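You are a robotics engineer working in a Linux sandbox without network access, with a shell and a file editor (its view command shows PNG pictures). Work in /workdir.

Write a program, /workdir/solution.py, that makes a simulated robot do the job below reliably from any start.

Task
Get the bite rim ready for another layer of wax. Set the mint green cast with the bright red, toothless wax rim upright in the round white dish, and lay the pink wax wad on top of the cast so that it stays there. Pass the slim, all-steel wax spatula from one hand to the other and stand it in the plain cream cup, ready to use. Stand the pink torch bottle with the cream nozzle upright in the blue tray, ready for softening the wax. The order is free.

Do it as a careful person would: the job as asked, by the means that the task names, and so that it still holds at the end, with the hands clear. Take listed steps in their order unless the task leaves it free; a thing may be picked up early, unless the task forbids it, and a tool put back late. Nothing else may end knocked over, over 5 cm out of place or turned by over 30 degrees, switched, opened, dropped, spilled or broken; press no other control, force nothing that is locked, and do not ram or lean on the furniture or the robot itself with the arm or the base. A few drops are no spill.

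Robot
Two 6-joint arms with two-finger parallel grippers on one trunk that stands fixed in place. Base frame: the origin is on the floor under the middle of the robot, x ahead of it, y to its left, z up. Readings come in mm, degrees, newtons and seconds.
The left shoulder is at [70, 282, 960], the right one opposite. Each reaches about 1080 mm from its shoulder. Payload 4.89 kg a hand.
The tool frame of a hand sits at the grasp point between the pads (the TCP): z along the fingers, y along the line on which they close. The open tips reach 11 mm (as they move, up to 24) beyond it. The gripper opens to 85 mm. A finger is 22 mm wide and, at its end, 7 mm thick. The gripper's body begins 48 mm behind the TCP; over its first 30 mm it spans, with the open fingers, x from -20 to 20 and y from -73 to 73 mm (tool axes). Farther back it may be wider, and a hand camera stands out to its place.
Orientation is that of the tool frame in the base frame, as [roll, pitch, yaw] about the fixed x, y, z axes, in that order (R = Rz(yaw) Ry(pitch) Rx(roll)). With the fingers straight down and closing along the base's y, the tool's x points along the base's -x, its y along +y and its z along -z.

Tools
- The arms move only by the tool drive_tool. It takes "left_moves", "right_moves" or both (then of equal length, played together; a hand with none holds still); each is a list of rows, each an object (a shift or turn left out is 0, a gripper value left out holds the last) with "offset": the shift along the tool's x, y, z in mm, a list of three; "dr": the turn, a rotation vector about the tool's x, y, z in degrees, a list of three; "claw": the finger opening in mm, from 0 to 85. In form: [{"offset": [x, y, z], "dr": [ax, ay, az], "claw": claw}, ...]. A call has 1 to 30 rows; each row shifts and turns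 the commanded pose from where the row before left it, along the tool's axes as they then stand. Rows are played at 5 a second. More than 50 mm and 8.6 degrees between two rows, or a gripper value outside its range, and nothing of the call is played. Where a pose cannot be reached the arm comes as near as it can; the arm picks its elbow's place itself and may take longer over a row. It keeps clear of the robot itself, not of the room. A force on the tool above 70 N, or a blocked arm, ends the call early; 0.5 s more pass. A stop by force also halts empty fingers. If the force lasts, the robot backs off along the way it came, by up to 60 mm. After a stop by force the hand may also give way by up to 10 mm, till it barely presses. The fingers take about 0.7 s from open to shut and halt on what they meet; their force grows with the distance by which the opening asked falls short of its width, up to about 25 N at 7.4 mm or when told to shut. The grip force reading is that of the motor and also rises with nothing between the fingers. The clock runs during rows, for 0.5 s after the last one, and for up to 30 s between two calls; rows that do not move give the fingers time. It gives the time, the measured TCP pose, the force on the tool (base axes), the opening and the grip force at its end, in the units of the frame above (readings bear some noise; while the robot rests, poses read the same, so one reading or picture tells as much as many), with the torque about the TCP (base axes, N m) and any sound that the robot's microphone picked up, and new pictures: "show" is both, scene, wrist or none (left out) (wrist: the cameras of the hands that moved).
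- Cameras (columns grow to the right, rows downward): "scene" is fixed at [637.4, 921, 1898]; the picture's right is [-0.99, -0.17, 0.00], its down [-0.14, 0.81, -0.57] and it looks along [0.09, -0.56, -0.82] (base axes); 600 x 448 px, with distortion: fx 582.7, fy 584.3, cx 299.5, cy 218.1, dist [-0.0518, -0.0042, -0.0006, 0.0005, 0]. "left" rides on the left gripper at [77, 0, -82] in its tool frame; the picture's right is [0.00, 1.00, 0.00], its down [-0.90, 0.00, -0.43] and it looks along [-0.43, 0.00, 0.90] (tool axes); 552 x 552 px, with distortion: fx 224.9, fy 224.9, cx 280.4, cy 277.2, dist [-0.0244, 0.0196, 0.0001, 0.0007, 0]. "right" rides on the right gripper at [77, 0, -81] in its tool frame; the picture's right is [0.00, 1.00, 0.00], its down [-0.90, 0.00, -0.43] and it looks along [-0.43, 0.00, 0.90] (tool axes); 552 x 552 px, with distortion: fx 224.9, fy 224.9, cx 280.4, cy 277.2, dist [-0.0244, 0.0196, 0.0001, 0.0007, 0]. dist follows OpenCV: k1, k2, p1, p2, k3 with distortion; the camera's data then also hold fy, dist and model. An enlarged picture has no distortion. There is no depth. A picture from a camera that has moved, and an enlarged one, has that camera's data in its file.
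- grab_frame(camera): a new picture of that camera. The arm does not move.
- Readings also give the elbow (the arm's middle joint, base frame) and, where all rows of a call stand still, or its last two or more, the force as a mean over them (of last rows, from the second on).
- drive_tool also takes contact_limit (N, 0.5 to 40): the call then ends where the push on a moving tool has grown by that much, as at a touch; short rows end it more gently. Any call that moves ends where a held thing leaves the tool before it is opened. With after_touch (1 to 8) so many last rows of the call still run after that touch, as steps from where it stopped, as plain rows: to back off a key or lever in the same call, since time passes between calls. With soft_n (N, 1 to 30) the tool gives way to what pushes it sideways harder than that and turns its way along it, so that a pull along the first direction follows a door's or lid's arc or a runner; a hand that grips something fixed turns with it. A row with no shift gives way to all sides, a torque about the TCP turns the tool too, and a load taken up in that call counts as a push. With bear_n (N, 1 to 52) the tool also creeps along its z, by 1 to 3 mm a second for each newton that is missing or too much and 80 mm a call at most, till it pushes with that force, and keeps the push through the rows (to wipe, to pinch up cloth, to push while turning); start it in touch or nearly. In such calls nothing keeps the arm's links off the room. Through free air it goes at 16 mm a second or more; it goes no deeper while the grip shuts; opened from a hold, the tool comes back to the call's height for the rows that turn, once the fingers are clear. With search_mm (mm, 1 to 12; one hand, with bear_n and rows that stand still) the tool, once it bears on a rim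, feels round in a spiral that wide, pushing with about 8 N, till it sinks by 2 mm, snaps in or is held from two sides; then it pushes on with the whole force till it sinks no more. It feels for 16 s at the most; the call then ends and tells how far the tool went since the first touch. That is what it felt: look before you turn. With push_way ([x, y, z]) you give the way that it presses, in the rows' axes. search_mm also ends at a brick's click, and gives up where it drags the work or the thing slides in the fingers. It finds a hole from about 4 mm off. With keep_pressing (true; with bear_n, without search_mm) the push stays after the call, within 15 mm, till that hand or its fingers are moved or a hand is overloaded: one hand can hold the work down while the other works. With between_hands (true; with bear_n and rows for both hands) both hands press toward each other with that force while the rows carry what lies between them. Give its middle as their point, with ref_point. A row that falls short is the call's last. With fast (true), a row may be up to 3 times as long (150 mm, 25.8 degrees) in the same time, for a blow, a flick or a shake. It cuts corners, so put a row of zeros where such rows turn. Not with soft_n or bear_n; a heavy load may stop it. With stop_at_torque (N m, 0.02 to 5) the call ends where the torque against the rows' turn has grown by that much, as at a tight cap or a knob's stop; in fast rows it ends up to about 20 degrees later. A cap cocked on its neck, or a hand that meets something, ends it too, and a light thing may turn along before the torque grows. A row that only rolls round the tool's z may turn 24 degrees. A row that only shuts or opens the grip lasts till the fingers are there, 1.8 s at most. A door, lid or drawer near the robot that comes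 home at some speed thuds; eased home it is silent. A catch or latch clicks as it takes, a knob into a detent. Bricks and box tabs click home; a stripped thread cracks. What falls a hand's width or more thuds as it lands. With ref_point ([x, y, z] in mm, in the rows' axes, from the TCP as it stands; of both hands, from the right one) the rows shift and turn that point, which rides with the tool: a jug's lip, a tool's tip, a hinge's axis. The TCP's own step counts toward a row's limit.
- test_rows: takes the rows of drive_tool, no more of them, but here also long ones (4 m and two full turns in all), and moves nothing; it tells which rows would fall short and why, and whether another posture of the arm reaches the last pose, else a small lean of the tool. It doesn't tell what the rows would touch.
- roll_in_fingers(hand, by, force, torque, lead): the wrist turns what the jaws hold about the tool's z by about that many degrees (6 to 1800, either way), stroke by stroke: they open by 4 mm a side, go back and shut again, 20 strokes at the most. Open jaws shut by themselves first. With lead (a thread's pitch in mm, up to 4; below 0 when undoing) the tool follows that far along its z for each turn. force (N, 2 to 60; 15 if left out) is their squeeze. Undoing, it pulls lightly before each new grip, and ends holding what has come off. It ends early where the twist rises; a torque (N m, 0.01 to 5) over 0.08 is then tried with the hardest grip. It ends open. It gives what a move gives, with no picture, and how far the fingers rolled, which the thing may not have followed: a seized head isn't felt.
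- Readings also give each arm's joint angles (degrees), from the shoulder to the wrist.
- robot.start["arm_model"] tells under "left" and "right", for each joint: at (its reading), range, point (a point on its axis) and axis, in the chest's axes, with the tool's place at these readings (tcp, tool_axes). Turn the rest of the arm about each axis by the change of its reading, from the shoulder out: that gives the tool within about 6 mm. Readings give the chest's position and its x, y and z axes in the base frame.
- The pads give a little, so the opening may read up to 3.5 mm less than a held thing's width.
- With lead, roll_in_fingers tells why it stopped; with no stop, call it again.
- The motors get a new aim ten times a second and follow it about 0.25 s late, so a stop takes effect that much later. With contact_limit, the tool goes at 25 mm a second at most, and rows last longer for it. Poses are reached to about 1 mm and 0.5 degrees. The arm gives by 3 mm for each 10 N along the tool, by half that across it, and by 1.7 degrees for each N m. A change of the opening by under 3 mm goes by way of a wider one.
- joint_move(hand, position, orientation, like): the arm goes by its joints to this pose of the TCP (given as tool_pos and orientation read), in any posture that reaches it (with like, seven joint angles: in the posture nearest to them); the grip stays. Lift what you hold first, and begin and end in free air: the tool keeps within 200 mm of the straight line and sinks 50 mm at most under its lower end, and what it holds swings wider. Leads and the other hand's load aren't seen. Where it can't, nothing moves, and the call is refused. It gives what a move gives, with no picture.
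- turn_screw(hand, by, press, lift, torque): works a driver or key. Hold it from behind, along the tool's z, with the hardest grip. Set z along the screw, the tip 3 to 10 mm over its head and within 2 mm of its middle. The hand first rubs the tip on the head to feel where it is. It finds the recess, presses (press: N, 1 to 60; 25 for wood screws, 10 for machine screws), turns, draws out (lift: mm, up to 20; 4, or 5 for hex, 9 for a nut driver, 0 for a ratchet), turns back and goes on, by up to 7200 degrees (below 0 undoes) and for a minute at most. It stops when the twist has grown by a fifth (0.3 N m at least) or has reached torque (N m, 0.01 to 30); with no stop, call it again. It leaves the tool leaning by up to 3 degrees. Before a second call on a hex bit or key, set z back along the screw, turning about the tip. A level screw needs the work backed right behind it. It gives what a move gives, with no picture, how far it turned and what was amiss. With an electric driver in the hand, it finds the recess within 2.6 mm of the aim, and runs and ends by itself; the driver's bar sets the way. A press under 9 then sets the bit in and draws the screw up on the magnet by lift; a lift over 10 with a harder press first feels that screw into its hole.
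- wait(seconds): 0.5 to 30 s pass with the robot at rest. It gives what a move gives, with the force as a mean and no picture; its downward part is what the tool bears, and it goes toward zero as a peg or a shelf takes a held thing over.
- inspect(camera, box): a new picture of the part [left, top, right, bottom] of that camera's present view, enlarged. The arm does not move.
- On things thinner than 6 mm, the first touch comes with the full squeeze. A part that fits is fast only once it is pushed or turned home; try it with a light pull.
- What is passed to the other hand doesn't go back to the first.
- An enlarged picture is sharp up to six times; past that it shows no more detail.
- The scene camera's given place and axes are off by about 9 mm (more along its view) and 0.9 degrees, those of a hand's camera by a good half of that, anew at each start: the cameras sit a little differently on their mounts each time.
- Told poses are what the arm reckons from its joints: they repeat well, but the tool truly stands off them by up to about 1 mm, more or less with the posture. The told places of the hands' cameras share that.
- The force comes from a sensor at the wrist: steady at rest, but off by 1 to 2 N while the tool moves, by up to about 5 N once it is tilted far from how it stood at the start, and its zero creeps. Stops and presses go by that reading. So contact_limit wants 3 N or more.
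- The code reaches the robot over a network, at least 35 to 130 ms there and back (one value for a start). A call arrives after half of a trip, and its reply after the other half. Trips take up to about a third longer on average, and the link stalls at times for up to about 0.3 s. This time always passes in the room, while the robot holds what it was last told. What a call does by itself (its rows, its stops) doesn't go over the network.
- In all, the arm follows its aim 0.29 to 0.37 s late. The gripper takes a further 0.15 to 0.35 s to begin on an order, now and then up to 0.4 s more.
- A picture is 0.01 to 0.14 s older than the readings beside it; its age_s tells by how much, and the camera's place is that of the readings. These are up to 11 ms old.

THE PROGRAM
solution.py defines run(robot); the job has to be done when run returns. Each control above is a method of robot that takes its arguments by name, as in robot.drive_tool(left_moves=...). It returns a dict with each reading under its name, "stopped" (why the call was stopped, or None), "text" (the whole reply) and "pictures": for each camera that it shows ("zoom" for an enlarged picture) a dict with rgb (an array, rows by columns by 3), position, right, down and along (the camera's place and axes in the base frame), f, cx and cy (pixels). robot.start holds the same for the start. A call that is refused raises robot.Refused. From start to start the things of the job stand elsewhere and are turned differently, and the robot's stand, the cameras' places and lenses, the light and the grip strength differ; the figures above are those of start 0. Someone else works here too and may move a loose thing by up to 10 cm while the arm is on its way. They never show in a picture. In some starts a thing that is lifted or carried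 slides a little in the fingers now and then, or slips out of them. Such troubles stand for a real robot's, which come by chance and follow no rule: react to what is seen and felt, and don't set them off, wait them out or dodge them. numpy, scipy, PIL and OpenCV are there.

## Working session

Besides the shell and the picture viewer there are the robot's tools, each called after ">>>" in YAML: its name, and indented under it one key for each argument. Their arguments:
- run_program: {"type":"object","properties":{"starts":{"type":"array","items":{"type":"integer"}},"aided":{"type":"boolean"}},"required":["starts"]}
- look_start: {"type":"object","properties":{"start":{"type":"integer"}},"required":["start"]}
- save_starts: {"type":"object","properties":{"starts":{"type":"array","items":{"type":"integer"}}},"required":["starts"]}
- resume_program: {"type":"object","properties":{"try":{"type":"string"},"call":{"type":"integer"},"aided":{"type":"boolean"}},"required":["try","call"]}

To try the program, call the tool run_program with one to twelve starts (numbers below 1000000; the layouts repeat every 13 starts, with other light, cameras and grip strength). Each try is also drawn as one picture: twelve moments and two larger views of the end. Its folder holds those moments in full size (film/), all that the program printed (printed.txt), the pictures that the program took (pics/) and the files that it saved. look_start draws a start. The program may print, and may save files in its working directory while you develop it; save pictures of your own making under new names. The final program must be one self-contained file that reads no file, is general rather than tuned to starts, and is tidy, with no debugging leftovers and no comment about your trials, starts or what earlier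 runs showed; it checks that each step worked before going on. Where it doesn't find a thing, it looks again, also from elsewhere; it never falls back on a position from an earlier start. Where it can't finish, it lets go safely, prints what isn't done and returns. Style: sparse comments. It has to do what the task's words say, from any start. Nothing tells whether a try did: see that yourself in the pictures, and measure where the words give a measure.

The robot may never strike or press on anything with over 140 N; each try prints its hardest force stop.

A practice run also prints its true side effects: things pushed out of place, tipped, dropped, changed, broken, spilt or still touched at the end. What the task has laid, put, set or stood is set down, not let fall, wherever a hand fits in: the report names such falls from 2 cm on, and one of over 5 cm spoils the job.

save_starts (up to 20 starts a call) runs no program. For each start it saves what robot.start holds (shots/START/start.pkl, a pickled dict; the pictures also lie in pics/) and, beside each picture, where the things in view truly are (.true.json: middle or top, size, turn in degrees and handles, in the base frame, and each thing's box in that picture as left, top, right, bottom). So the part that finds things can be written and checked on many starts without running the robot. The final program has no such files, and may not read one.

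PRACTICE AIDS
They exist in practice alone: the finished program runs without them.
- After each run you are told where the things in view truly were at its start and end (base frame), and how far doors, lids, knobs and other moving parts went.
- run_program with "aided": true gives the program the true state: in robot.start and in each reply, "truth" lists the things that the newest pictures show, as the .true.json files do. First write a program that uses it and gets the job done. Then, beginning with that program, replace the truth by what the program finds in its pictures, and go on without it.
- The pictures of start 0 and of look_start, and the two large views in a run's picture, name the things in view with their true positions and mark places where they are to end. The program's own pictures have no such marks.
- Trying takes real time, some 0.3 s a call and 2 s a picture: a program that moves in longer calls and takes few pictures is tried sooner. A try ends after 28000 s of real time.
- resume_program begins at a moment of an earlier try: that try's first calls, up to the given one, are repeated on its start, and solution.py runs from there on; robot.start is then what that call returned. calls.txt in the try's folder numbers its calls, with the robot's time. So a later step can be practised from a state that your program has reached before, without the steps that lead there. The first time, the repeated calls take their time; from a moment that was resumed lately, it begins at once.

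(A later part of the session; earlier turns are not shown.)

>>> run_program:
  starts: [0,1,2,3,4,5,6,7,8,9,10,11]
  aided: true

```text
start 0: the program ran to its end; ended at 33 s after 24 calls; force stops 0; side effects: none; picture: runs/005_start0/film.png
truly, at the start (base frame, mm): mint cast with wax rim middle [892.0, 110.0, 766.0], turned 91.0 degrees; white plastic dish middle [738.0, -51.0, 758.0], turned 146.0 degrees; steel wax spatula middle [934.0, -54.0, 754.0], turned -98.0 degrees; instrument cup middle [932.0, 310.0, 798.0], turned -179.0 degrees; alcohol torch bottle middle [770.0, -180.0, 807.0], turned -90.0 degrees; finished tray top [778.0, 438.0, 754.0], turned -95.0 degrees; pink wax wad middle [626.0, -101.0, 760.0], turned -95.0 degrees; torch head middle [770.0, -181.0, 828.0], turned -90.0 degrees
truly, at the end (base frame, mm): mint cast with wax rim middle [892.0, 110.0, 766.0], turned 91.0 degrees; white plastic dish middle [738.0, -51.0, 758.0], turned 146.0 degrees; steel wax spatula middle [934.0, -54.0, 754.0], turned -98.0 degrees; instrument cup middle [932.0, 310.0, 798.0], turned -179.0 degrees; alcohol torch bottle middle [770.0, -180.0, 807.0], turned -90.0 degrees; finished tray top [778.0, 438.0, 754.0], turned -95.0 degrees; pink wax wad middle [626.0, -101.0, 760.0], turned -95.0 degrees; blue job tray middle [778.0, 438.0, 765.0], turned -95.0 degrees; torch head middle [770.0, -181.0, 828.0], turned -90.0 degrees
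truly, parts that move: tooth case lid turns from 0 (shut) to 150 (open) degrees: -0 at the start, -0 to -0 on the way, -0 at the end; tooth case lid turns from 0 (shut) to 150 (open) degrees: -0 at the start, -0 to -0 on the way, -0 at the end
t13.6 left go [845.7 100.7 951. ] err [ 0.6  2.1 -3.1] 0.5 None q [10.9, 45.3, 0.0, 59.3, 117.3, 83.0, -28.4] F [0.0, -0.1, -0.3] open 85.3 0.0
t28.5 right go [845.7 100.7 951. ] err [ -6.7 -17.   -7.2] 9.7 None q [27.9, 73.8, 0.0, 3.8, 85.9, 102.7, 57.3] F [-0.5, -0.6, 1.0] open 85.3 0.0
   TEXT ['right hand out of reach, approached as far as the arm can: row 4 (row 4: joint 3 at its end (1 is at the shoulder); short by 4.0 mm and 2.0 degrees)']

start 1: the program ran to its end; ended at 32 s after 24 calls; force stops 0; side effects: none; picture: runs/005_start1/film.png
truly, at the start (base frame, mm): mint cast with wax rim middle [842.0, 174.0, 766.0], turned -19.0 degrees; white plastic dish middle [678.0, 60.0, 758.0], turned -166.0 degrees; steel wax spatula middle [875.0, -119.0, 754.0], turned -85.0 degrees; instrument cup middle [833.0, 371.0, 798.0], turned 156.0 degrees; alcohol torch bottle middle [720.0, -180.0, 807.0], turned -90.0 degrees; finished tray top [628.0, 303.0, 754.0], turned 68.0 degrees; pink wax wad middle [616.0, -71.0, 760.0], turned 60.0 degrees; torch head middle [720.0, -181.0, 828.0], turned -90.0 degrees; blue job tray middle [628.0, 303.0, 765.0], turned 68.0 degrees
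truly, at the end (base frame, mm): mint cast with wax rim middle [842.0, 174.0, 766.0], turned -19.0 degrees; white plastic dish middle [678.0, 60.0, 758.0], turned -166.0 degrees; steel wax spatula middle [875.0, -119.0, 754.0], turned -85.0 degrees; instrument cup middle [833.0, 371.0, 798.0], turned 156.0 degrees; alcohol torch bottle middle [720.0, -180.0, 807.0], turned -90.0 degrees; finished tray top [628.0, 303.0, 754.0], turned 68.0 degrees; pink wax wad middle [616.0, -71.0, 760.0], turned 60.0 degrees; blue job tray middle [628.0, 303.0, 765.0], turned 68.0 degrees; torch head middle [720.0, -181.0, 828.0], turned -90.0 degrees

start 2: the program ran to its end; ended at 34 s after 24 calls; force stops 0; side effects: none; picture: runs/005_start2/film.png
truly, at the start (base frame, mm): mint cast with wax rim middle [839.0, 86.0, 766.0], turned -23.0 degrees; white plastic dish middle [690.0, -2.0, 758.0], turned -46.0 degrees; steel wax spatula middle [869.0, -74.0, 754.0], turned -75.0 degrees; instrument cup middle [892.0, 296.0, 798.0], turned 14.0 degrees; alcohol torch bottle middle [720.0, -180.0, 807.0], turned -90.0 degrees; finished tray top [646.0, 330.0, 754.0], turned 77.0 degrees; pink wax wad middle [557.0, 37.0, 760.0], turned 132.0 degrees; torch head middle [720.0, -181.0, 828.0], turned -90.0 degrees; blue job tray middle [646.0, 330.0, 765.0], turned 77.0 degrees; white note middle [991.0, -138.0, 1012.0], turned -90.0 degrees
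truly, at the end (base frame, mm): mint cast with wax rim middle [839.0, 86.0, 766.0], turned -23.0 degrees; white plastic dish middle [690.0, -2.0, 758.0], turned -46.0 degrees; steel wax spatula middle [869.0, -74.0, 754.0], turned -75.0 degrees; instrument cup middle [892.0, 296.0, 798.0], turned 14.0 degrees; alcohol torch bottle middle [720.0, -180.0, 807.0], turned -90.0 degrees; finished tray top [646.0, 330.0, 754.0], turned 77.0 degrees; pink wax wad middle [557.0, 37.0, 760.0], turned 132.0 degrees; blue job tray middle [646.0, 330.0, 765.0], turned 77.0 degrees; torch head middle [720.0, -181.0, 828.0], turned -90.0 degrees
truly, parts that move: tooth case lid turns from 0 (shut) to 150 (open) degrees: -0 at the start, -0 to -0 on the way, -0 at the end

start 3: the program ran to its end; ended at 33 s after 24 calls; force stops 0; side effects: none; picture: runs/005_start3/film.png
truly, at the start (base frame, mm): mint cast with wax rim middle [827.0, 171.0, 766.0], turned 20.0 degrees; white plastic dish middle [518.0, 51.0, 758.0], turned -7.0 degrees; steel wax spatula middle [800.0, -53.0, 754.0], turned -79.0 degrees; instrument cup middle [795.0, 423.0, 798.0], turned -172.0 degrees; alcohol torch bottle middle [670.0, -130.0, 807.0], turned -90.0 degrees; finished tray top [577.0, 403.0, 754.0], turned -51.0 degrees; pink wax wad middle [722.0, 34.0, 760.0], turned 113.0 degrees; torch head middle [670.0, -131.0, 828.0], turned -90.0 degrees; blue job tray middle [577.0, 403.0, 765.0], turned -51.0 degrees; white note middle [941.0, -87.0, 1012.0], turned -90.0 degrees; yellow note middle [942.0, 318.0, 1027.0], turned -90.0 degrees; cream note middle [935.0, 122.0, 1012.0], turned -90.0 degrees
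truly, at the end (base frame, mm): mint cast with wax rim middle [827.0, 171.0, 766.0], turned 20.0 degrees; white plastic dish middle [518.0, 51.0, 758.0], turned -7.0 degrees; steel wax spatula middle [800.0, -53.0, 754.0], turned -79.0 degrees; instrument cup middle [795.0, 423.0, 798.0], turned -172.0 degrees; alcohol torch bottle middle [670.0, -130.0, 807.0], turned -90.0 degrees; finished tray top [577.0, 403.0, 754.0], turned -51.0 degrees; pink wax wad middle [722.0, 34.0, 760.0], turned 113.0 degrees; blue job tray middle [577.0, 403.0, 765.0], turned -51.0 degrees; torch head middle [670.0, -131.0, 828.0], turned -90.0 degrees; yellow note middle [942.0, 318.0, 1027.0], turned -90.0 degrees
truly, parts that move: tooth case lid turns from 0 (shut) to 150 (open) degrees: -0 at the start, -0 to -0 on the way, -0 at the end; tooth case lid turns from 0 (shut) to 150 (open) degrees: -0 at the start, -0 to -0 on the way, -0 at the end

start 4: the program ran to its end; ended at 34 s after 24 calls; force stops 0; side effects: none; picture: runs/005_start4/film.png
truly, at the start (base frame, mm): mint cast with wax rim middle [862.0, 56.0, 766.0], turned -12.0 degrees; white plastic dish middle [517.0, -292.0, 758.0], turned -96.0 degrees; steel wax spatula middle [809.0, -211.0, 754.0], turned -117.0 degrees; instrument cup middle [864.0, 160.0, 798.0], turned 62.0 degrees; alcohol torch bottle middle [670.0, -330.0, 807.0], turned -90.0 degrees; finished tray top [622.0, 289.0, 754.0], turned -101.0 degrees; pink wax wad middle [763.0, -359.0, 760.0], turned 60.0 degrees; torch head middle [670.0, -331.0, 828.0], turned -90.0 degrees; blue job tray middle [622.0, 289.0, 765.0], turned -101.0 degrees; white note middle [941.0, -287.0, 1012.0], turned -90.0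 degrees; yellow note middle [942.0, 118.0, 1027.0], turned -90.0 degrees; beige note middle [943.0, 3.0, 1012.0], turned -90.0 degrees; black phone middle [963.0, 270.0, 829.0], turned -46.0 degrees; cream note middle [935.0, -78.0, 1012.0], turned -90.0 degrees; red wax strip middle [902.0, -309.0, 753.0], turned -90.0 degrees; cream study cast middle [1037.0, -161.0, 1074.0], turned -76.0 degrees
truly, at the end (base frame, mm): mint cast with wax rim middle [862.0, 56.0, 766.0], turned -12.0 degrees; white plastic dish middle [517.0, -292.0, 758.0], turned -96.0 degrees; steel wax spatula middle [809.0, -211.0, 754.0], turned -117.0 degrees; instrument cup middle [864.0, 160.0, 798.0], turned 62.0 degrees; alcohol torch bottle middle [670.0, -330.0, 807.0], turned -90.0 degrees; finished tray top [622.0, 289.0, 754.0], turned -101.0 degrees; pink wax wad middle [763.0, -359.0, 760.0], turned 60.0 degrees; torch head middle [670.0, -331.0, 828.0], turned -90.0 degrees; blue job tray middle [622.0, 289.0, 765.0], turned -101.0 degrees; white note middle [941.0, -287.0, 1012.0], turned -90.0 degrees
t19.0 left go [ 745.7 -190.7  951. ] err [-3.1  7.7 -3.1] 4.1 None q [36.7, 73.8, 0.0, 2.1, 80.7, 104.0, 72.1] F [0.0, -0.2, 0.3] open 85.3 0.0
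   TEXT ['left hand out of reach, approached as far as the arm can: row 5 (row 5: joint 3 at its end (1 is at the shoulder); short by 9.0 mm and 4.0 degrees)']

start 5: the program ran to its end; ended at 34 s after 24 calls; force stops 0; side effects: none; picture: runs/005_start5/film.png
truly, at the start (base frame, mm): mint cast with wax rim middle [891.0, 216.0, 766.0], turned -107.0 degrees; white plastic dish middle [721.0, 145.0, 758.0], turned -74.0 degrees; steel wax spatula middle [882.0, -26.0, 754.0], turned 92.0 degrees; instrument cup middle [918.0, 431.0, 798.0], turned -112.0 degrees; alcohol torch bottle middle [770.0, -130.0, 807.0], turned -90.0 degrees; finished tray top [740.0, 419.0, 754.0], turned -57.0 degrees; pink wax wad middle [600.0, 104.0, 760.0], turned 21.0 degrees; torch head middle [770.0, -131.0, 828.0], turned -90.0 degrees; blue job tray middle [740.0, 419.0, 765.0], turned -57.0 degrees
truly, at the end (base frame, mm): mint cast with wax rim middle [891.0, 216.0, 766.0], turned -107.0 degrees; white plastic dish middle [721.0, 145.0, 758.0], turned -74.0 degrees; steel wax spatula middle [882.0, -26.0, 754.0], turned 92.0 degrees; instrument cup middle [918.0, 431.0, 798.0], turned -112.0 degrees; alcohol torch bottle middle [770.0, -130.0, 807.0], turned -90.0 degrees; finished tray top [740.0, 419.0, 754.0], turned -57.0 degrees; pink wax wad middle [600.0, 104.0, 760.0], turned 21.0 degrees; blue job tray middle [740.0, 419.0, 765.0], turned -57.0 degrees; torch head middle [770.0, -131.0, 828.0], turned -90.0 degrees
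t29.7 right go [845.7 150.7 951. ] err [-14.1 -35.8 -15.7] 20.1 None q [29.5, 75.8, 0.0, 1.4, 87.4, 101.5, 48.3] F [0.5, 0.1, 0.8] open 85.0 0.1
   TEXT ['right hand out of reach, approached as far as the arm can: row 3 (row 3: joint 3 at its end (1 is at the shoulder); short by 10.0 mm and 4.0 degrees)']

start 6: the program ran to its end; ended at 32 s after 24 calls; force stops 0; side effects: none; picture: runs/005_start6/film.png
truly, at the start (base frame, mm): mint cast with wax rim middle [787.0, 204.0, 766.0], turned -88.0 degrees; white plastic dish middle [527.0, 8.0, 758.0], turned -128.0 degrees; steel wax spatula middle [738.0, -69.0, 754.0], turned 84.0 degrees; instrument cup middle [749.0, 384.0, 798.0], turned 141.0 degrees; alcohol torch bottle middle [620.0, -180.0, 807.0], turned -90.0 degrees; finished tray top [561.0, 304.0, 754.0], turned -47.0 degrees; pink wax wad middle [527.0, -150.0, 760.0], turned 114.0 degrees; torch head middle [620.0, -181.0, 828.0], turned -90.0 degrees; blue job tray middle [561.0, 304.0, 765.0], turned -47.0 degrees; white note middle [891.0, -137.0, 1012.0], turned -90.0 degrees; yellow note middle [892.0, 268.0, 1027.0], turned -90.0 degrees; beige note middle [893.0, 153.0, 1012.0], turned -90.0 degrees; cream note middle [885.0, 72.0, 1012.0], turned -90.0 degrees
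truly, at the end (base frame, mm): mint cast with wax rim middle [787.0, 204.0, 766.0], turned -88.0 degrees; white plastic dish middle [527.0, 8.0, 758.0], turned -128.0 degrees; steel wax spatula middle [738.0, -69.0, 754.0], turned 84.0 degrees; instrument cup middle [749.0, 384.0, 798.0], turned 141.0 degrees; alcohol torch bottle middle [620.0, -180.0, 807.0], turned -90.0 degrees; finished tray top [561.0, 304.0, 754.0], turned -47.0 degrees; pink wax wad middle [527.0, -150.0, 760.0], turned 114.0 degrees; blue job tray middle [561.0, 304.0, 765.0], turned -47.0 degrees; torch head middle [620.0, -181.0, 828.0], turned -90.0 degrees; yellow note middle [892.0, 268.0, 1027.0], turned -90.0 degrees

start 7: the program ran to its end; ended at 32 s after 24 calls; force stops 0; side effects: none; picture: runs/005_start7/film.png
truly, at the start (base frame, mm): mint cast with wax rim middle [887.0, 22.0, 766.0], turned -106.0 degrees; white plastic dish middle [632.0, -99.0, 758.0], turned -49.0 degrees; steel wax spatula middle [827.0, -226.0, 754.0], turned 94.0 degrees; instrument cup middle [792.0, 187.0, 798.0], turned -140.0 degrees; alcohol torch bottle middle [670.0, -330.0, 807.0], turned -90.0 degrees; finished tray top [588.0, 95.0, 754.0], turned 137.0 degrees; pink wax wad middle [626.0, -227.0, 760.0], turned 14.0 degrees; torch head middle [670.0, -331.0, 828.0], turned -90.0 degrees; blue job tray middle [588.0, 95.0, 765.0], turned 137.0 degrees; yellow note middle [942.0, 118.0, 1027.0], turned -90.0 degrees
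truly, at the end (base frame, mm): mint cast with wax rim middle [887.0, 22.0, 766.0], turned -106.0 degrees; white plastic dish middle [632.0, -99.0, 758.0], turned -49.0 degrees; steel wax spatula middle [827.0, -226.0, 754.0], turned 94.0 degrees; instrument cup middle [792.0, 187.0, 798.0], turned -140.0 degrees; alcohol torch bottle middle [670.0, -330.0, 807.0], turned -90.0 degrees; finished tray top [588.0, 95.0, 754.0], turned 137.0 degrees; pink wax wad middle [626.0, -227.0, 760.0], turned 14.0 degrees; torch head middle [670.0, -331.0, 828.0], turned -90.0 degrees; white note middle [941.0, -287.0, 1012.0], turned -90.0 degrees
t18.1 left go [ 745.7 -190.7  951. ] err [-3.4  7.6 -2.9] 4.2 None q [36.7, 72.6, 0.0, 4.6, 82.1, 104.1, 72.0] F [0.0, 1.1, 0.2] open 85.1 0.2
   TEXT ['left hand out of reach, approached as far as the arm can: row 6 (row 6: joint 3 at its end (1 is at the shoulder); short by 10.0 mm and 4.0 degrees)']

start 8: the program ran to its end; ended at 33 s after 24 calls; force stops 0; side effects: none; picture: runs/005_start8/film.png
truly, at the start (base frame, mm): mint cast with wax rim middle [950.0, 223.0, 766.0], turned 13.0 degrees; white plastic dish middle [671.0, 110.0, 758.0], turned 92.0 degrees; steel wax spatula middle [922.0, -79.0, 754.0], turned 106.0 degrees; instrument cup middle [907.0, 458.0, 798.0], turned 71.0 degrees; alcohol torch bottle middle [770.0, -130.0, 807.0], turned -90.0 degrees; finished tray top [731.0, 428.0, 754.0], turned -74.0 degrees; pink wax wad middle [766.0, 29.0, 760.0], turned -176.0 degrees; torch head middle [770.0, -131.0, 828.0], turned -90.0 degrees
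truly, at the end (base frame, mm): mint cast with wax rim middle [950.0, 223.0, 766.0], turned 13.0 degrees; white plastic dish middle [671.0, 110.0, 758.0], turned 92.0 degrees; steel wax spatula middle [922.0, -79.0, 754.0], turned 106.0 degrees; instrument cup middle [907.0, 458.0, 798.0], turned 71.0 degrees; alcohol torch bottle middle [770.0, -130.0, 807.0], turned -90.0 degrees; finished tray top [731.0, 428.0, 754.0], turned -74.0 degrees; pink wax wad middle [766.0, 29.0, 760.0], turned -176.0 degrees; blue job tray middle [731.0, 428.0, 765.0], turned -74.0 degrees; torch head middle [770.0, -131.0, 828.0], turned -90.0 degrees
truly, parts that move: tooth case lid turns from 0 (shut) to 150 (open) degrees: -0 at the start, -0 to -0 on the way, -0 at the end
t29.2 right go [845.7 150.7 951. ] err [-14.5 -36.3 -15.9] 20.1 None q [29.4, 75.5, 0.0, 2.0, 87.6, 101.1, 48.3] F [-0.3, -0.1, -0.3] open 85.2 0.1
   TEXT ['right hand out of reach, approached as far as the arm can: row 4 (row 4: joint 3 at its end (1 is at the shoulder); short by 15.0 mm and 7.0 degrees)']

start 9: the program ran to its end; ended at 33 s after 24 calls; force stops 0; side effects: none; picture: runs/005_start9/film.png
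truly, at the start (base frame, mm): mint cast with wax rim middle [890.0, 85.0, 766.0], turned -159.0 degrees; white plastic dish middle [620.0, -134.0, 758.0], turned 123.0 degrees; steel wax spatula middle [862.0, -140.0, 754.0], turned -93.0 degrees; instrument cup middle [876.0, 240.0, 798.0], turned -16.0 degrees; alcohol torch bottle middle [720.0, -280.0, 807.0], turned -90.0 degrees; finished tray top [706.0, 186.0, 754.0], turned -46.0 degrees; pink wax wad middle [843.0, -325.0, 760.0], turned 105.0 degrees; blue job tray middle [706.0, 186.0, 765.0], turned -46.0 degrees; torch head middle [720.0, -281.0, 828.0], turned -90.0 degrees; yellow note middle [992.0, 168.0, 1027.0], turned -90.0 degrees; beige note middle [993.0, 53.0, 1012.0], turned -90.0 degrees
truly, at the end (base frame, mm): mint cast with wax rim middle [890.0, 85.0, 766.0], turned -159.0 degrees; white plastic dish middle [620.0, -134.0, 758.0], turned 123.0 degrees; steel wax spatula middle [862.0, -140.0, 754.0], turned -93.0 degrees; instrument cup middle [876.0, 240.0, 798.0], turned -16.0 degrees; alcohol torch bottle middle [720.0, -280.0, 807.0], turned -90.0 degrees; finished tray top [706.0, 186.0, 754.0], turned -46.0 degrees; pink wax wad middle [843.0, -325.0, 760.0], turned 105.0 degrees; torch head middle [720.0, -281.0, 828.0], turned -90.0 degrees; blue job tray middle [706.0, 186.0, 765.0], turned -46.0 degrees
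t17.9 left go [ 795.7 -140.7  951. ] err [-3.4  9.6 -3.5] 5.0 None q [32.3, 72.8, 0.0, 4.8, 83.7, 104.2, 66.5] F [0.1, 1.0, -0.2] open 85.1 0.0
   TEXT ['left hand out of reach, approached as far as the arm can: row 6 (row 6: joint 3 at its end (1 is at the shoulder); short by 11.0 mm and 5.0 degrees)']
t32.9 right go [ 520. -430. 1060.] err [2.2 0.4 2. ] 0.1 None q [-18.0, -5.7, 0.0, 107.3, 101.7, 90.0, -18.1] F [0.2, -0.2, -0.2] open 85.1 0.1

start 10: the program ran to its end; ended at 31 s after 24 calls; force stops 0; side effects: none; picture: runs/005_start10/film.png
truly, at the start (base frame, mm): mint cast with wax rim middle [943.0, 52.0, 766.0], turned 165.0 degrees; white plastic dish middle [695.0, -12.0, 758.0], turned 57.0 degrees; steel wax spatula middle [959.0, -153.0, 754.0], turned 65.0 degrees; instrument cup middle [967.0, 349.0, 798.0], turned 165.0 degrees; alcohol torch bottle middle [820.0, -230.0, 807.0], turned -90.0 degrees; finished tray top [769.0, 334.0, 754.0], turned 132.0 degrees; pink wax wad middle [816.0, -127.0, 760.0], turned -59.0 degrees; torch head middle [820.0, -231.0, 828.0], turned -90.0 degrees; blue job tray middle [769.0, 334.0, 765.0], turned 132.0 degrees
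truly, at the end (base frame, mm): mint cast with wax rim middle [943.0, 52.0, 766.0], turned 165.0 degrees; white plastic dish middle [695.0, -12.0, 758.0], turned 57.0 degrees; steel wax spatula middle [959.0, -153.0, 754.0], turned 65.0 degrees; instrument cup middle [967.0, 349.0, 798.0], turned 165.0 degrees; alcohol torch bottle middle [820.0, -230.0, 807.0], turned -90.0 degrees; finished tray top [769.0, 334.0, 754.0], turned 132.0 degrees; pink wax wad middle [816.0, -127.0, 760.0], turned -59.0 degrees; blue job tray middle [769.0, 334.0, 765.0], turned 132.0 degrees; torch head middle [820.0, -231.0, 828.0], turned -90.0 degrees
truly, parts that move: tooth case lid turns from 0 (shut) to 150 (open) degrees: -0 at the start, -0 to -0 on the way, -0 at the end
t16.1 left go [895.7 -90.7 951. ] err [-15.   40.5 -17.4] 23.0 None q [24.2, 74.5, 0.0, 4.7, 90.9, 99.9, 40.2] F [0.7, 0.8, 0.2] open 85.1 0.1
   TEXT ['left hand out of reach, approached as far as the arm can: row 3 (row 3: joint 3 at its end (1 is at the shoulder); short by 15.0 mm and 7.0 degrees)']
t26.9 right go [895.7  50.7 951. ] err [ -9.8 -25.9 -11. ] 14.9 None q [23.0, 74.4, 0.0, 3.5, 88.2, 101.1, 47.2] F [0.1, -0.8, -0.1] open 85.1 0.2
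   TEXT ['right hand out of reach, approached as far as the arm can: row 4 (row 4: joint 3 at its end (1 is at the shoulder); short by 14.0 mm and 7.0 degrees)']

start 11: the program ran to its end; ended at 32 s after 24 calls; force stops 0; side effects: none; picture: runs/005_start11/film.png
truly, at the start (base frame, mm): mint cast with wax rim middle [781.0, 163.0, 766.0], turned -110.0 degrees; white plastic dish middle [632.0, -6.0, 758.0], turned 120.0 degrees; steel wax spatula middle [777.0, -126.0, 754.0], turned 94.0 degrees; instrument cup middle [794.0, 308.0, 798.0], turned -116.0 degrees; alcohol torch bottle middle [620.0, -230.0, 807.0], turned -90.0 degrees; finished tray top [591.0, 214.0, 754.0], turned 114.0 degrees; pink wax wad middle [477.0, -81.0, 760.0], turned 159.0 degrees; torch head middle [620.0, -231.0, 828.0], turned -90.0 degrees; blue job tray middle [591.0, 214.0, 765.0], turned 114.0 degrees; yellow note middle [892.0, 218.0, 1027.0], turned -90.0 degrees; white note middle [891.0, -187.0, 1012.0], turned -90.0 degrees; beige note middle [893.0, 103.0, 1012.0], turned -90.0 degrees; cream note middle [885.0, 22.0, 1012.0], turned -90.0 degrees; black phone middle [913.0, 370.0, 829.0], turned -46.0 degrees
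truly, at the end (base frame, mm): mint cast with wax rim middle [781.0, 163.0, 766.0], turned -110.0 degrees; white plastic dish middle [632.0, -6.0, 758.0], turned 120.0 degrees; steel wax spatula middle [777.0, -126.0, 754.0], turned 94.0 degrees; instrument cup middle [794.0, 308.0, 798.0], turned -116.0 degrees; alcohol torch bottle middle [620.0, -230.0, 807.0], turned -90.0 degrees; finished tray top [591.0, 214.0, 754.0], turned 114.0 degrees; pink wax wad middle [477.0, -81.0, 760.0], turned 159.0 degrees; torch head middle [620.0, -231.0, 828.0], turned -90.0 degrees; blue job tray middle [591.0, 214.0, 765.0], turned 114.0 degrees; yellow note middle [892.0, 218.0, 1027.0], turned -90.0 degrees; white note middle [891.0, -187.0, 1012.0], turned -90.0 degrees
truly, parts that move: tooth case lid turns from 0 (shut) to 150 (open) degrees: -0 at the start, -0 to -0 on the way, -0 at the end
t13.5 left go [695.7  50.7 951. ] err [ 1.   1.3 -2.9] 0.4 None q [17.7, 29.8, 0.0, 85.9, 129.3, 84.5, -21.5] F [0.2, 0.1, 0.5] open 85.2 0.1
```

```bash
cd /workdir; ls runs/005_start7; cat > dev/util.py <<'EOF'
import pickle, glob, numpy as np, cv2
from PIL import Image, ImageDraw
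np.set_printoptions(precision=1,suppress=True,linewidth=200)
def sheet(ims,out,cols,cell,labels=None):
    L=[]
    for i,a in enumerate(ims):
        if a.dtype!=np.uint8: a=np.clip(a*255,0,255).astype(np.uint8)
        im=Image.fromarray(a).convert('RGB'); s=cell/im.width; im=im.resize((int(im.width*s),int(im.height*s)),Image.LANCZOS)
        if labels: ImageDraw.Draw(im).text((3,3),str(labels[i]),fill=(255,255,0))
        L.append(im)
    h=max(i.height for i in L); W=Image.new('RGB',(cols*cell,-(-len(L)//cols)*h))
    for j,im in enumerate(L): W.paste(im,((j%cols)*cell,(j//cols)*h))
    W.save(out)
def survey(i): return pickle.load(open(glob.glob(f'/workdir/runs/005_start{i}/**/survey.pkl',recursive=True)[0],'rb'))
EOF
cd dev; python3 -c "
from util import *
ims=[];lab=[]
for i in (2,7,10):
    d=survey(i)
    for k in ('right1','left1','leftc1','rightc0'): ims.append(d['pics'][k]['rgb']); lab.append(f'{i} {k}')
sheet(ims,'../pics/a.png',4,400,lab)"
```

```text
calls.txt
film
film.png
pics
printed.txt
solution.py
survey.pkl
```

View /workdir/pics/a.png

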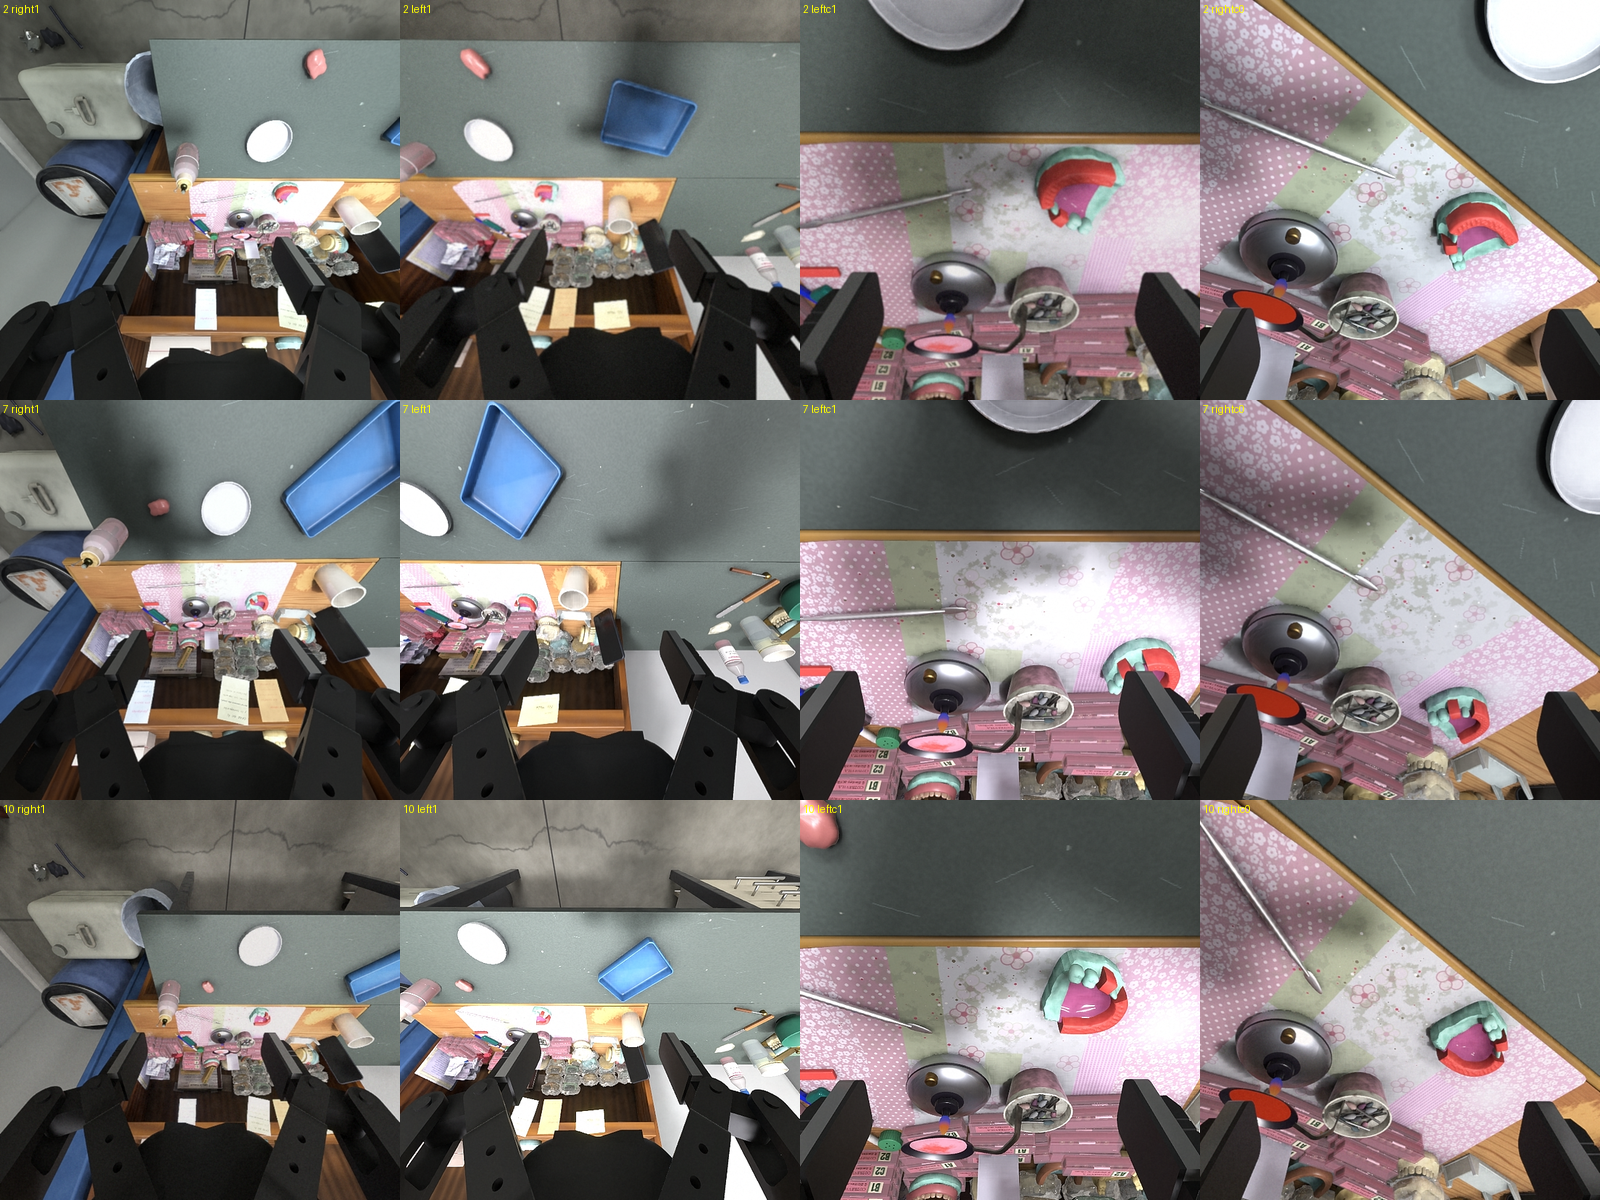

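```bash
cd /workdir/dev; cat > cal0.py <<'EOF'
from util import *
from scipy.spatial.transform import Rotation as Rot
from scipy.optimize import least_squares
import itertools,time
TOP=750.
class View:
    def __init__(s,pic,fix=np.zeros(6)):
        s.pic=pic; s.rgb=pic['rgb']; s.f=pic['f']; s.c=np.array([pic['cx'],pic['cy']])
        A=np.array([pic['right'],pic['down'],pic['along']]).T
        s.pos=pic['position']+A@fix[:3]; s.A=A@Rot.from_rotvec(fix[3:],degrees=True).as_matrix()
    def px(s,P):
        d=(np.asarray(P,float)-s.pos)@s.A
        return s.c+s.f*d[...,:2]/np.maximum(d[...,2:],1e-3)
    def at(s,uv,z):
        uv=np.asarray(uv,float); d=np.concatenate([(uv-s.c)/s.f,np.ones(uv.shape[:-1]+(1,))],-1)@s.A.T
        return s.pos+d*((z-s.pos[2])/d[...,2:])
    def flat(s,lo,hi,z,res,img=None):
        X,Y=np.meshgrid(np.arange(lo[0],hi[0],res),np.arange(lo[1],hi[1],res),indexing='ij')
        uv=s.px(np.stack([X,Y,np.full_like(X,z,dtype=float)],-1)).astype(np.float32)
        return cv2.remap(s.rgb if img is None else img,uv[...,0],uv[...,1],cv2.INTER_LINEAR)
def matches(a,b,lo,hi,res=0.6):
    g=[]
    for v in (a,b):
        im=v.flat(lo,hi,TOP+1,res)[...,1].astype(np.float32)
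        valid=cv2.erode((im>0).astype(np.uint8),np.ones((41,41),np.uint8))
        im=np.log(im+10); im=cv2.GaussianBlur(im,(0,0),1)-cv2.GaussianBlur(im,(0,0),6)
        g.append((im,valid))
    pts=cv2.goodFeaturesToTrack(g[0][0],400,0.02,12,mask=g[0][1]&g[1][1],blockSize=15)
    out=[];h=18;S=30
    for x,y in pts.reshape(-1,2).astype(int):
        if min(x,y)<h+S or x+h+S>=g[1][0].shape[1] or y+h+S>=g[1][0].shape[0]: continue
        m=cv2.matchTemplate(g[1][0][y-h-S:y+h+S+1,x-h-S:x+h+S+1],g[0][0][y-h:y+h+1,x-h:x+h+1],cv2.TM_CCOEFF_NORMED)
        i,j=np.unravel_index(m.argmax(),m.shape)
        if m[i,j]<0.8 or not(0<i<2*S and 0<j<2*S): continue
        di=(m[i-1,j]-m[i+1,j])/(2*(m[i-1,j]-2*m[i,j]+m[i+1,j])); dj=(m[i,j-1]-m[i,j+1])/(2*(m[i,j-1]-2*m[i,j]+m[i,j+1]))
        P=[lo[0]+y*res,lo[1]+x*res,TOP+1]; Q=[P[0]+(i+di-S)*res,P[1]+(j+dj-S)*res,TOP+1]
        out.append(np.r_[a.px(P),b.px(Q)])
    return np.array(out).reshape(-1,4)
def calibrate(pics,lo,hi,verbose=False,freez=False):
    fix=np.zeros(7)
    for it in range(2):
        V=[View(p,fix[:6]) for p in pics]
        M={(i,j):matches(V[i],V[j],lo,hi) for i,j in itertools.combinations(range(len(V)),2)}
        def res(x):
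            V=[View(p,x[:6]) for p in pics]; z=TOP+1+x[6]
            return np.r_[np.concatenate([(V[i].at(m[:,:2],z)-V[j].at(m[:,2:],z))[:,:2].ravel() for (i,j),m in M.items()]),x[:3]/10,x[3:6],x[6]*(0.01 if freez else 30)]
        for sc in (3,0.4): fix=least_squares(res,fix,loss='cauchy',f_scale=sc).x
    r=np.linalg.norm(res(fix)[:-7].reshape(-1,2),axis=1)
    return fix,[len(m) for m in M.values()],(r<1).mean(),np.median(r)
if __name__=='__main__':
    np.set_printoptions(precision=2)
    C={}
    for i in range(12):
        d=survey(i); o=d['off']
        for h in ('left','right'):
            t=time.time()
            pics=[d['pics'][f'{h}c{k}'] for k in range(3)]
            r=calibrate(pics,o[:2]+[820,-180],o[:2]+[1040,240]); C[i,h]=r[0][:6]
            r2=calibrate(pics,o[:2]+[820,-180],o[:2]+[1040,240],freez=True)
            print(i,h,r[0],r[1],round(r[2],2),round(r[3],2),'freez',r2[0][6].round(2),round(time.time()-t,1))
    pickle.dump(C,open('cal.pkl','wb'))
EOF
python3 cal0.py
```

```text
0 left [-3.68 -1.5   5.82 -0.38  0.74 -0.84  0.  ] [102, 73, 112] 0.78 0.2 freez 10.14 1.0
0 right [ 2.15 -4.95  9.03  0.2   0.48 -1.06 -0.  ] [103, 114, 153] 0.85 0.13 freez -20.78 1.0
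1 left [ 8.57  1.37 -2.82  0.01 -0.94  0.98  0.  ] [146, 116, 120] 0.88 0.17 freez 27.56 0.9
1 right [-3.65 -0.34 10.31 -0.1  -0.43  0.19 -0.  ] [141, 139, 153] 0.92 0.09 freez -1.72 0.9
2 left [ 3.96  3.52  1.54  0.38 -1.09  1.35 -0.  ] [170, 140, 108] 0.89 0.13 freez -3.82 0.9
2 right [-0.51 -2.16  3.56 -0.24 -0.56  0.32  0.  ] [147, 141, 127] 0.9 0.17 freez 2.12 0.9
3 left [ 1.16  3.7  -2.49 -0.26  0.15  0.24 -0.  ] [155, 130, 118] 0.88 0.1 freez -6.18 0.9
3 right [-1.21 -3.16  7.52 -0.44 -0.43 -1.01  0.  ] [107, 113, 150] 0.9 0.1 freez 9.03 0.8
4 left [-0.87 -0.78 -2.94  0.16  0.28 -0.24  0.  ] [215, 176, 128] 0.9 0.07 freez 0.56 1.0
4 right [-0.09 -1.45 -7.87 -0.31 -0.41 -0.43 -0.  ] [129, 135, 163] 0.89 0.07 freez -8.84 0.9
5 left [-2.29  1.56 -7.82  0.47  0.15 -0.21 -0.  ] [160, 121, 138] 0.83 0.31 freez 69.28 0.9
5 right [ 7.39 -3.16  5.17 -0.29 -0.21  0.9   0.  ] [113, 111, 148] 0.93 0.08 freez 15.58 0.9
6 left [-3.04 -1.92  8.22 -0.01 -0.94  0.41  0.  ] [199, 173, 135] 0.88 0.15 freez 17.42 0.9
6 right [-5.55 -5.63 -6.15  0.27  1.37 -0.64 -0.  ] [172, 176, 160] 0.89 0.12 freez -9.13 1.0
7 left [-0.91  2.48  0.13  0.18  0.92 -0.48  0.  ] [189, 189, 152] 0.85 0.28 freez 0.68 1.0
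7 right [-3.55  1.92  2.11 -0.56 -0.1   0.17  0.  ] [144, 149, 144] 0.88 0.23 freez 8.76 0.9
8 left [-0.08 -2.31 -9.59  0.16 -0.53  0.19 -0.  ] [200, 188, 139] 0.85 0.2 freez -39.51 1.4
8 right [-2.26 -2.85  8.25 -0.05  0.16 -0.46  0.  ] [111, 132, 156] 0.93 0.11 freez 9.07 1.0
9 left [-7.88  4.21 -0.07 -0.22  0.64 -1.24  0.  ] [161, 154, 127] 0.85 0.19 freez 213.59 1.2
9 right [ 1.05 -3.13  7.02 -0.13  0.59 -0.18 -0.  ] [109, 104, 162] 0.81 0.35 freez 70.33 0.9
10 left [-13.62   2.06  -3.8    0.33   3.05  -2.54  -0.  ] [38, 40, 149] 0.94 0.17 freez -24.25 0.8
10 right [-1.27 -1.28 -2.96 -0.1   0.18 -0.24 -0.  ] [106, 105, 156] 0.84 0.08 freez -4.01 0.9
11 left [-5.52 -5.09 -0.41 -0.33  0.09  0.15  0.  ] [209, 192, 124] 0.92 0.12 freez 7.35 1.0
11 right [-9.45 -2.51 -8.62  0.59  1.55 -2.39 -0.  ] [167, 169, 181] 0.89 0.23 freez -54.73 0.9
```

```bash
cd /workdir/dev; cat > t1.py <<'EOF'
from cal0 import *
C=pickle.load(open('cal.pkl','rb'))
def grid(im,lo,res,step=50):
    im=im.copy()
    for x in range(int(np.ceil(lo[0]/step)*step),int(lo[0]+im.shape[0]*res),step):
        r=int((x-lo[0])/res); im[r,::3]=(255,255,0); cv2.putText(im,str(x),(0,r-2),0,0.4,(0,255,255),1)
    for y in range(int(np.ceil(lo[1]/step)*step),int(lo[1]+im.shape[1]*res),step):
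        c=int((y-lo[1])/res); im[::3,c]=(255,255,0); cv2.putText(im,str(y),(c+2,12),0,0.4,(0,255,255),1)
    return im
if __name__=='__main__':
    ims=[]
    for i,k,h in ((4,'right1','right'),(4,'left1','left'),(6,'right1','right'),(6,'left1','left')):
        d=survey(i); o=d['off'][:2]; v=View(d['pics'][k],C[i,h])
        lo=np.array([540,-380]);hi=np.array([1200,560])
        ims.append(grid(v.flat(lo+o,hi+o,750,1.0),lo,1.0))
    sheet(ims,'../pics/a.png',2,940)
EOF
python3 t1.py
```

```text
(no output)
```

View /workdir/pics/a.png

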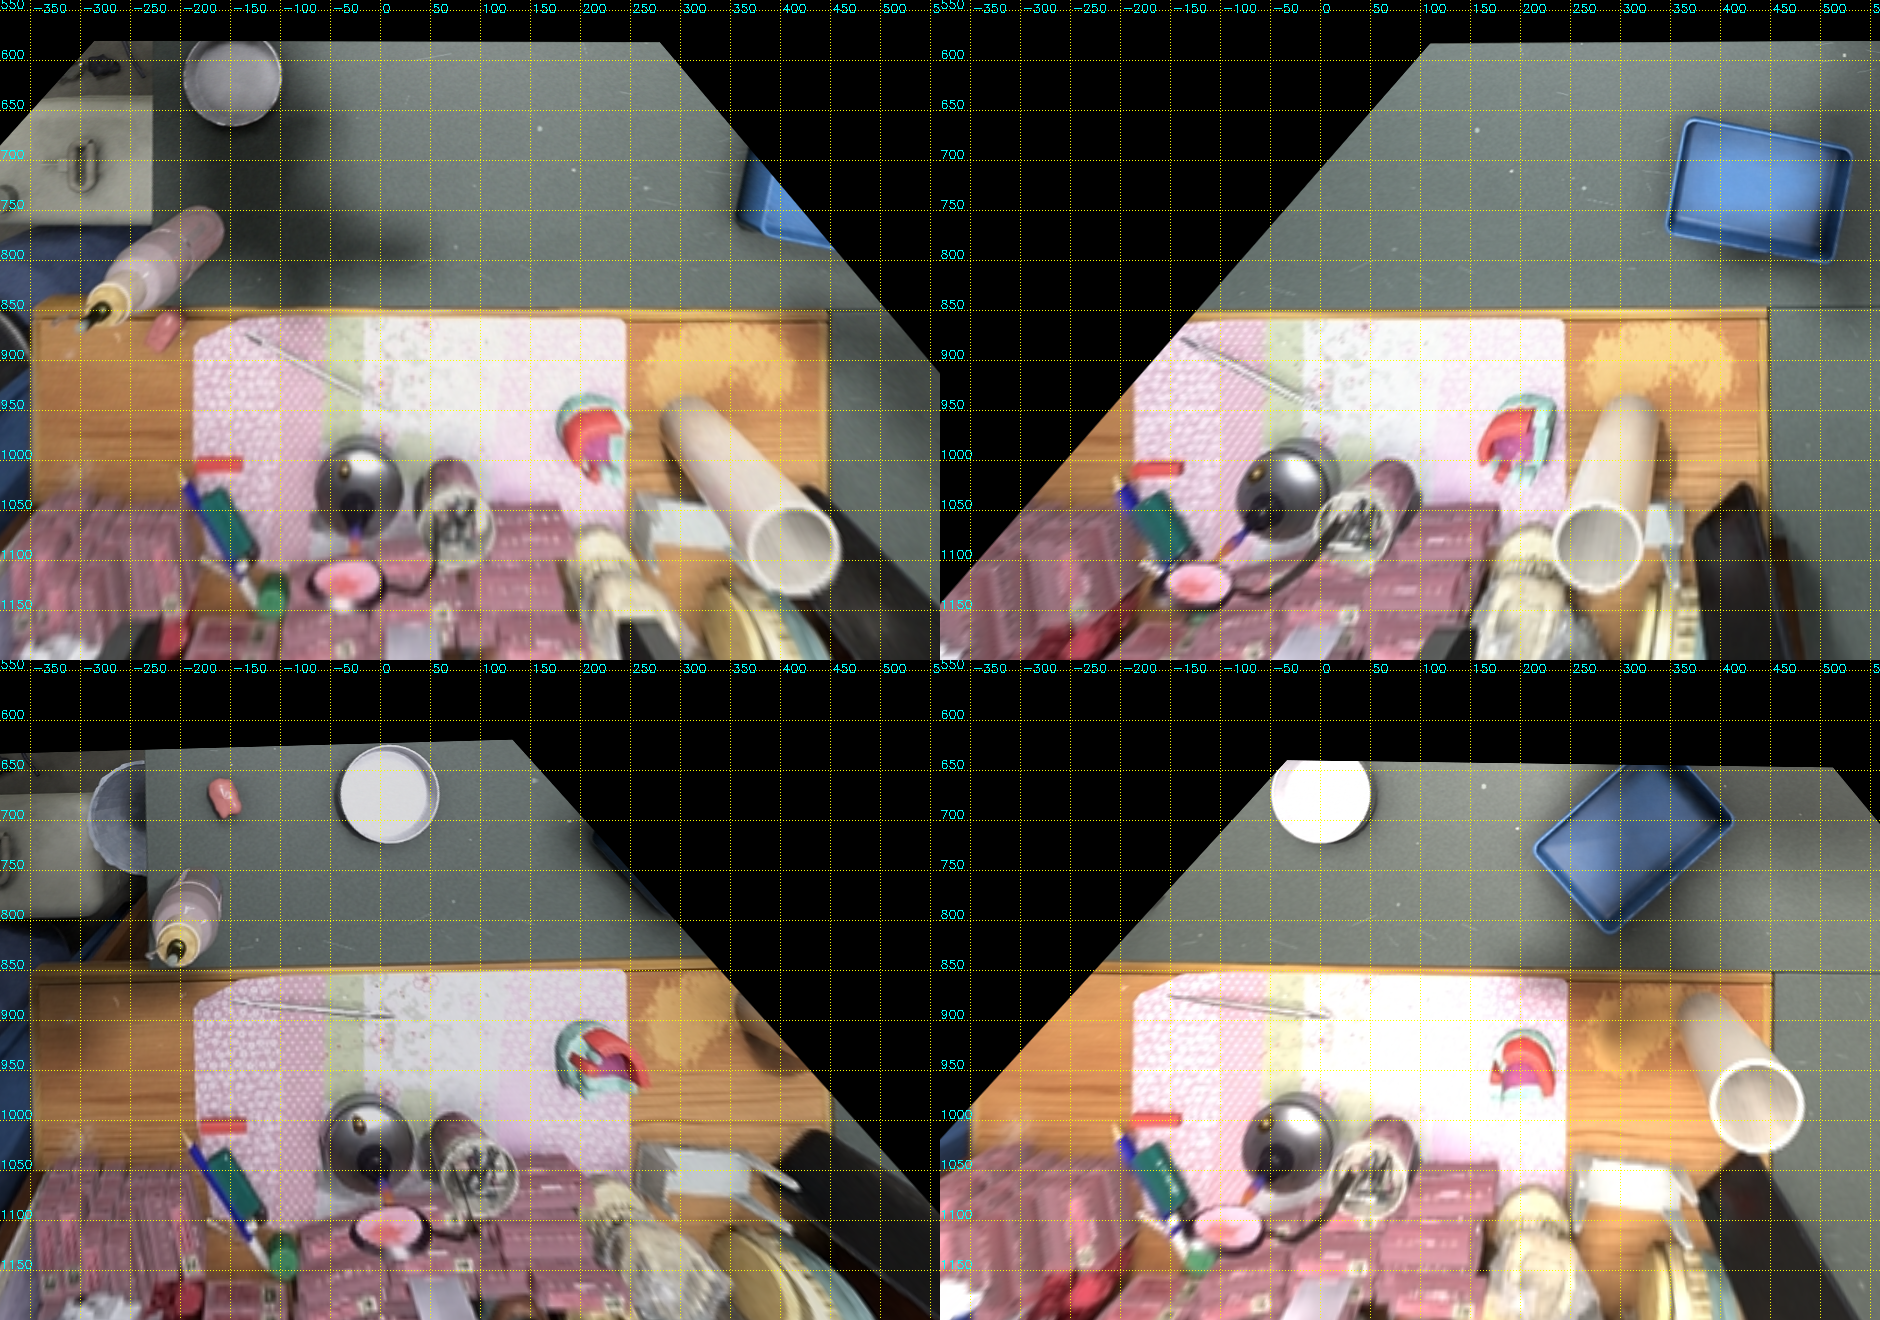

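```bash
cd /workdir/dev; cat > t2.py <<'EOF'
from cal0 import *
import collections
C=pickle.load(open('cal.pkl','rb'))
S=collections.defaultdict(list)
for i in range(12):
    d=survey(i); o=d['off']; T=d['truth']
    c=lambda n:np.array(T[n].get('centre',T[n].get('top')))
    for k,p in d['pics'].items():
        h='left' if k.startswith('left') else 'right'
        v=View(p,C[i,h]); im=cv2.GaussianBlur(v.rgb,(0,0),1).astype(float)
        pts={'table':o+[800,180,750],'table2':o+[640,160,750],'wood':o+[950,-290,750],'wood2':o+[1000,270,750],'trim':o+[854,100,750],'matpink':o+[980,-120,751],'matgrey':o+[880,30,751],
         'tray':c('finished tray'),'dish':c('white plastic dish'),'wad':c('pink wax wad'),'cup':c('instrument cup')-[20,0,10],'torchlow':c('alcohol torch bottle')-[0,0,35],'torchmid':c('alcohol torch bottle')-[10,0,-15],
         'collar':c('alcohol torch bottle')+[-13,0,50],'palate':c('mint cast with wax rim'),'strip':o+[1002,-159,755],'boxes':o+[1050,142,785]}
        for n,P in pts.items():
            u,w=v.px(P)
            dv=(np.array([u,w])-v.c)/v.f
            if 3<u<548 and 3<w<548 and dv[1]<0.22: S[n].append(im[int(w),int(u)])
for n,L in S.items():
    L=np.array(L); hsv=cv2.cvtColor((L[None]/255).astype(np.float32),cv2.COLOR_RGB2HSV)[0]
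    a=np.log((L[:,0]+5)/(L[:,1]+5)); b=np.log((L[:,2]+5)/(L[:,1]+5)); q=lambda x:np.percentile(x,[2,15,50,85,98]).round(2).tolist()
    print(n,len(L),'a',q(a),'b',q(b),'V',np.percentile(L.max(1),[2,50,98]).round())
EOF
python3 t2.py
```

```text
table2 45 a [-0.11, -0.1, -0.08, -0.06, 0.07] b [-0.09, -0.04, -0.02, 0.0, 0.01] V [ 73. 142. 172.]
dish 52 a [-0.02, -0.0, 0.0, 0.01, 0.05] b [-0.06, -0.01, 0.0, 0.01, 0.05] V [156. 254. 255.]
wad 54 a [0.09, 0.21, 0.34, 0.48, 0.63] b [-0.08, -0.03, -0.01, 0.01, 0.02] V [131. 231. 254.]
torchlow 37 a [0.01, 0.09, 0.12, 0.23, 0.31] b [-0.05, -0.02, 0.02, 0.03, 0.05] V [121. 147. 203.]
table 41 a [-0.12, -0.1, -0.08, -0.07, 0.07] b [-0.11, -0.05, -0.02, -0.01, 0.03] V [ 83. 138. 165.]
wood 20 a [0.3, 0.32, 0.35, 0.37, 0.46] b [-0.48, -0.44, -0.41, -0.39, -0.38] V [149. 185. 237.]
wood2 24 a [0.05, 0.14, 0.25, 0.26, 0.35] b [-0.41, -0.37, -0.34, -0.29, -0.02] V [187. 236. 253.]
trim 107 a [0.01, 0.15, 0.23, 0.28, 0.41] b [-0.62, -0.54, -0.35, -0.21, -0.03] V [ 89. 175. 236.]
matpink 70 a [0.02, 0.07, 0.11, 0.18, 0.22] b [-0.01, 0.03, 0.07, 0.1, 0.11] V [114. 226. 254.]
matgrey 106 a [-0.03, -0.01, 0.0, 0.02, 0.14] b [-0.07, -0.01, 0.01, 0.03, 0.05] V [112. 172. 255.]
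cup 23 a [0.01, 0.01, 0.05, 0.08, 0.22] b [-0.12, -0.09, -0.06, -0.04, -0.03] V [104. 233. 255.]
torchmid 26 a [0.06, 0.08, 0.09, 0.11, 0.2] b [-0.02, 0.0, 0.03, 0.04, 0.05] V [158. 183. 224.]
collar 24 a [0.03, 0.07, 0.08, 0.09, 0.14] b [-0.13, -0.08, -0.06, -0.04, 0.0] V [171. 209. 255.]
palate 75 a [-0.1, 0.5, 0.64, 0.76, 0.88] b [-0.04, 0.01, 0.32, 0.41, 0.43] V [ 83. 209. 252.]
strip 48 a [0.14, 0.48, 0.79, 0.97, 1.0] b [-0.07, -0.03, -0.0, 0.05, 0.08] V [199. 228. 255.]
tray 36 a [-0.45, -0.43, -0.4, -0.31, -0.19] b [0.21, 0.27, 0.32, 0.35, 0.38] V [112. 240. 255.]
boxes 20 a [0.1, 0.27, 0.3, 0.33, 0.4] b [0.01, 0.07, 0.1, 0.11, 0.12] V [ 95. 193. 233.]
```

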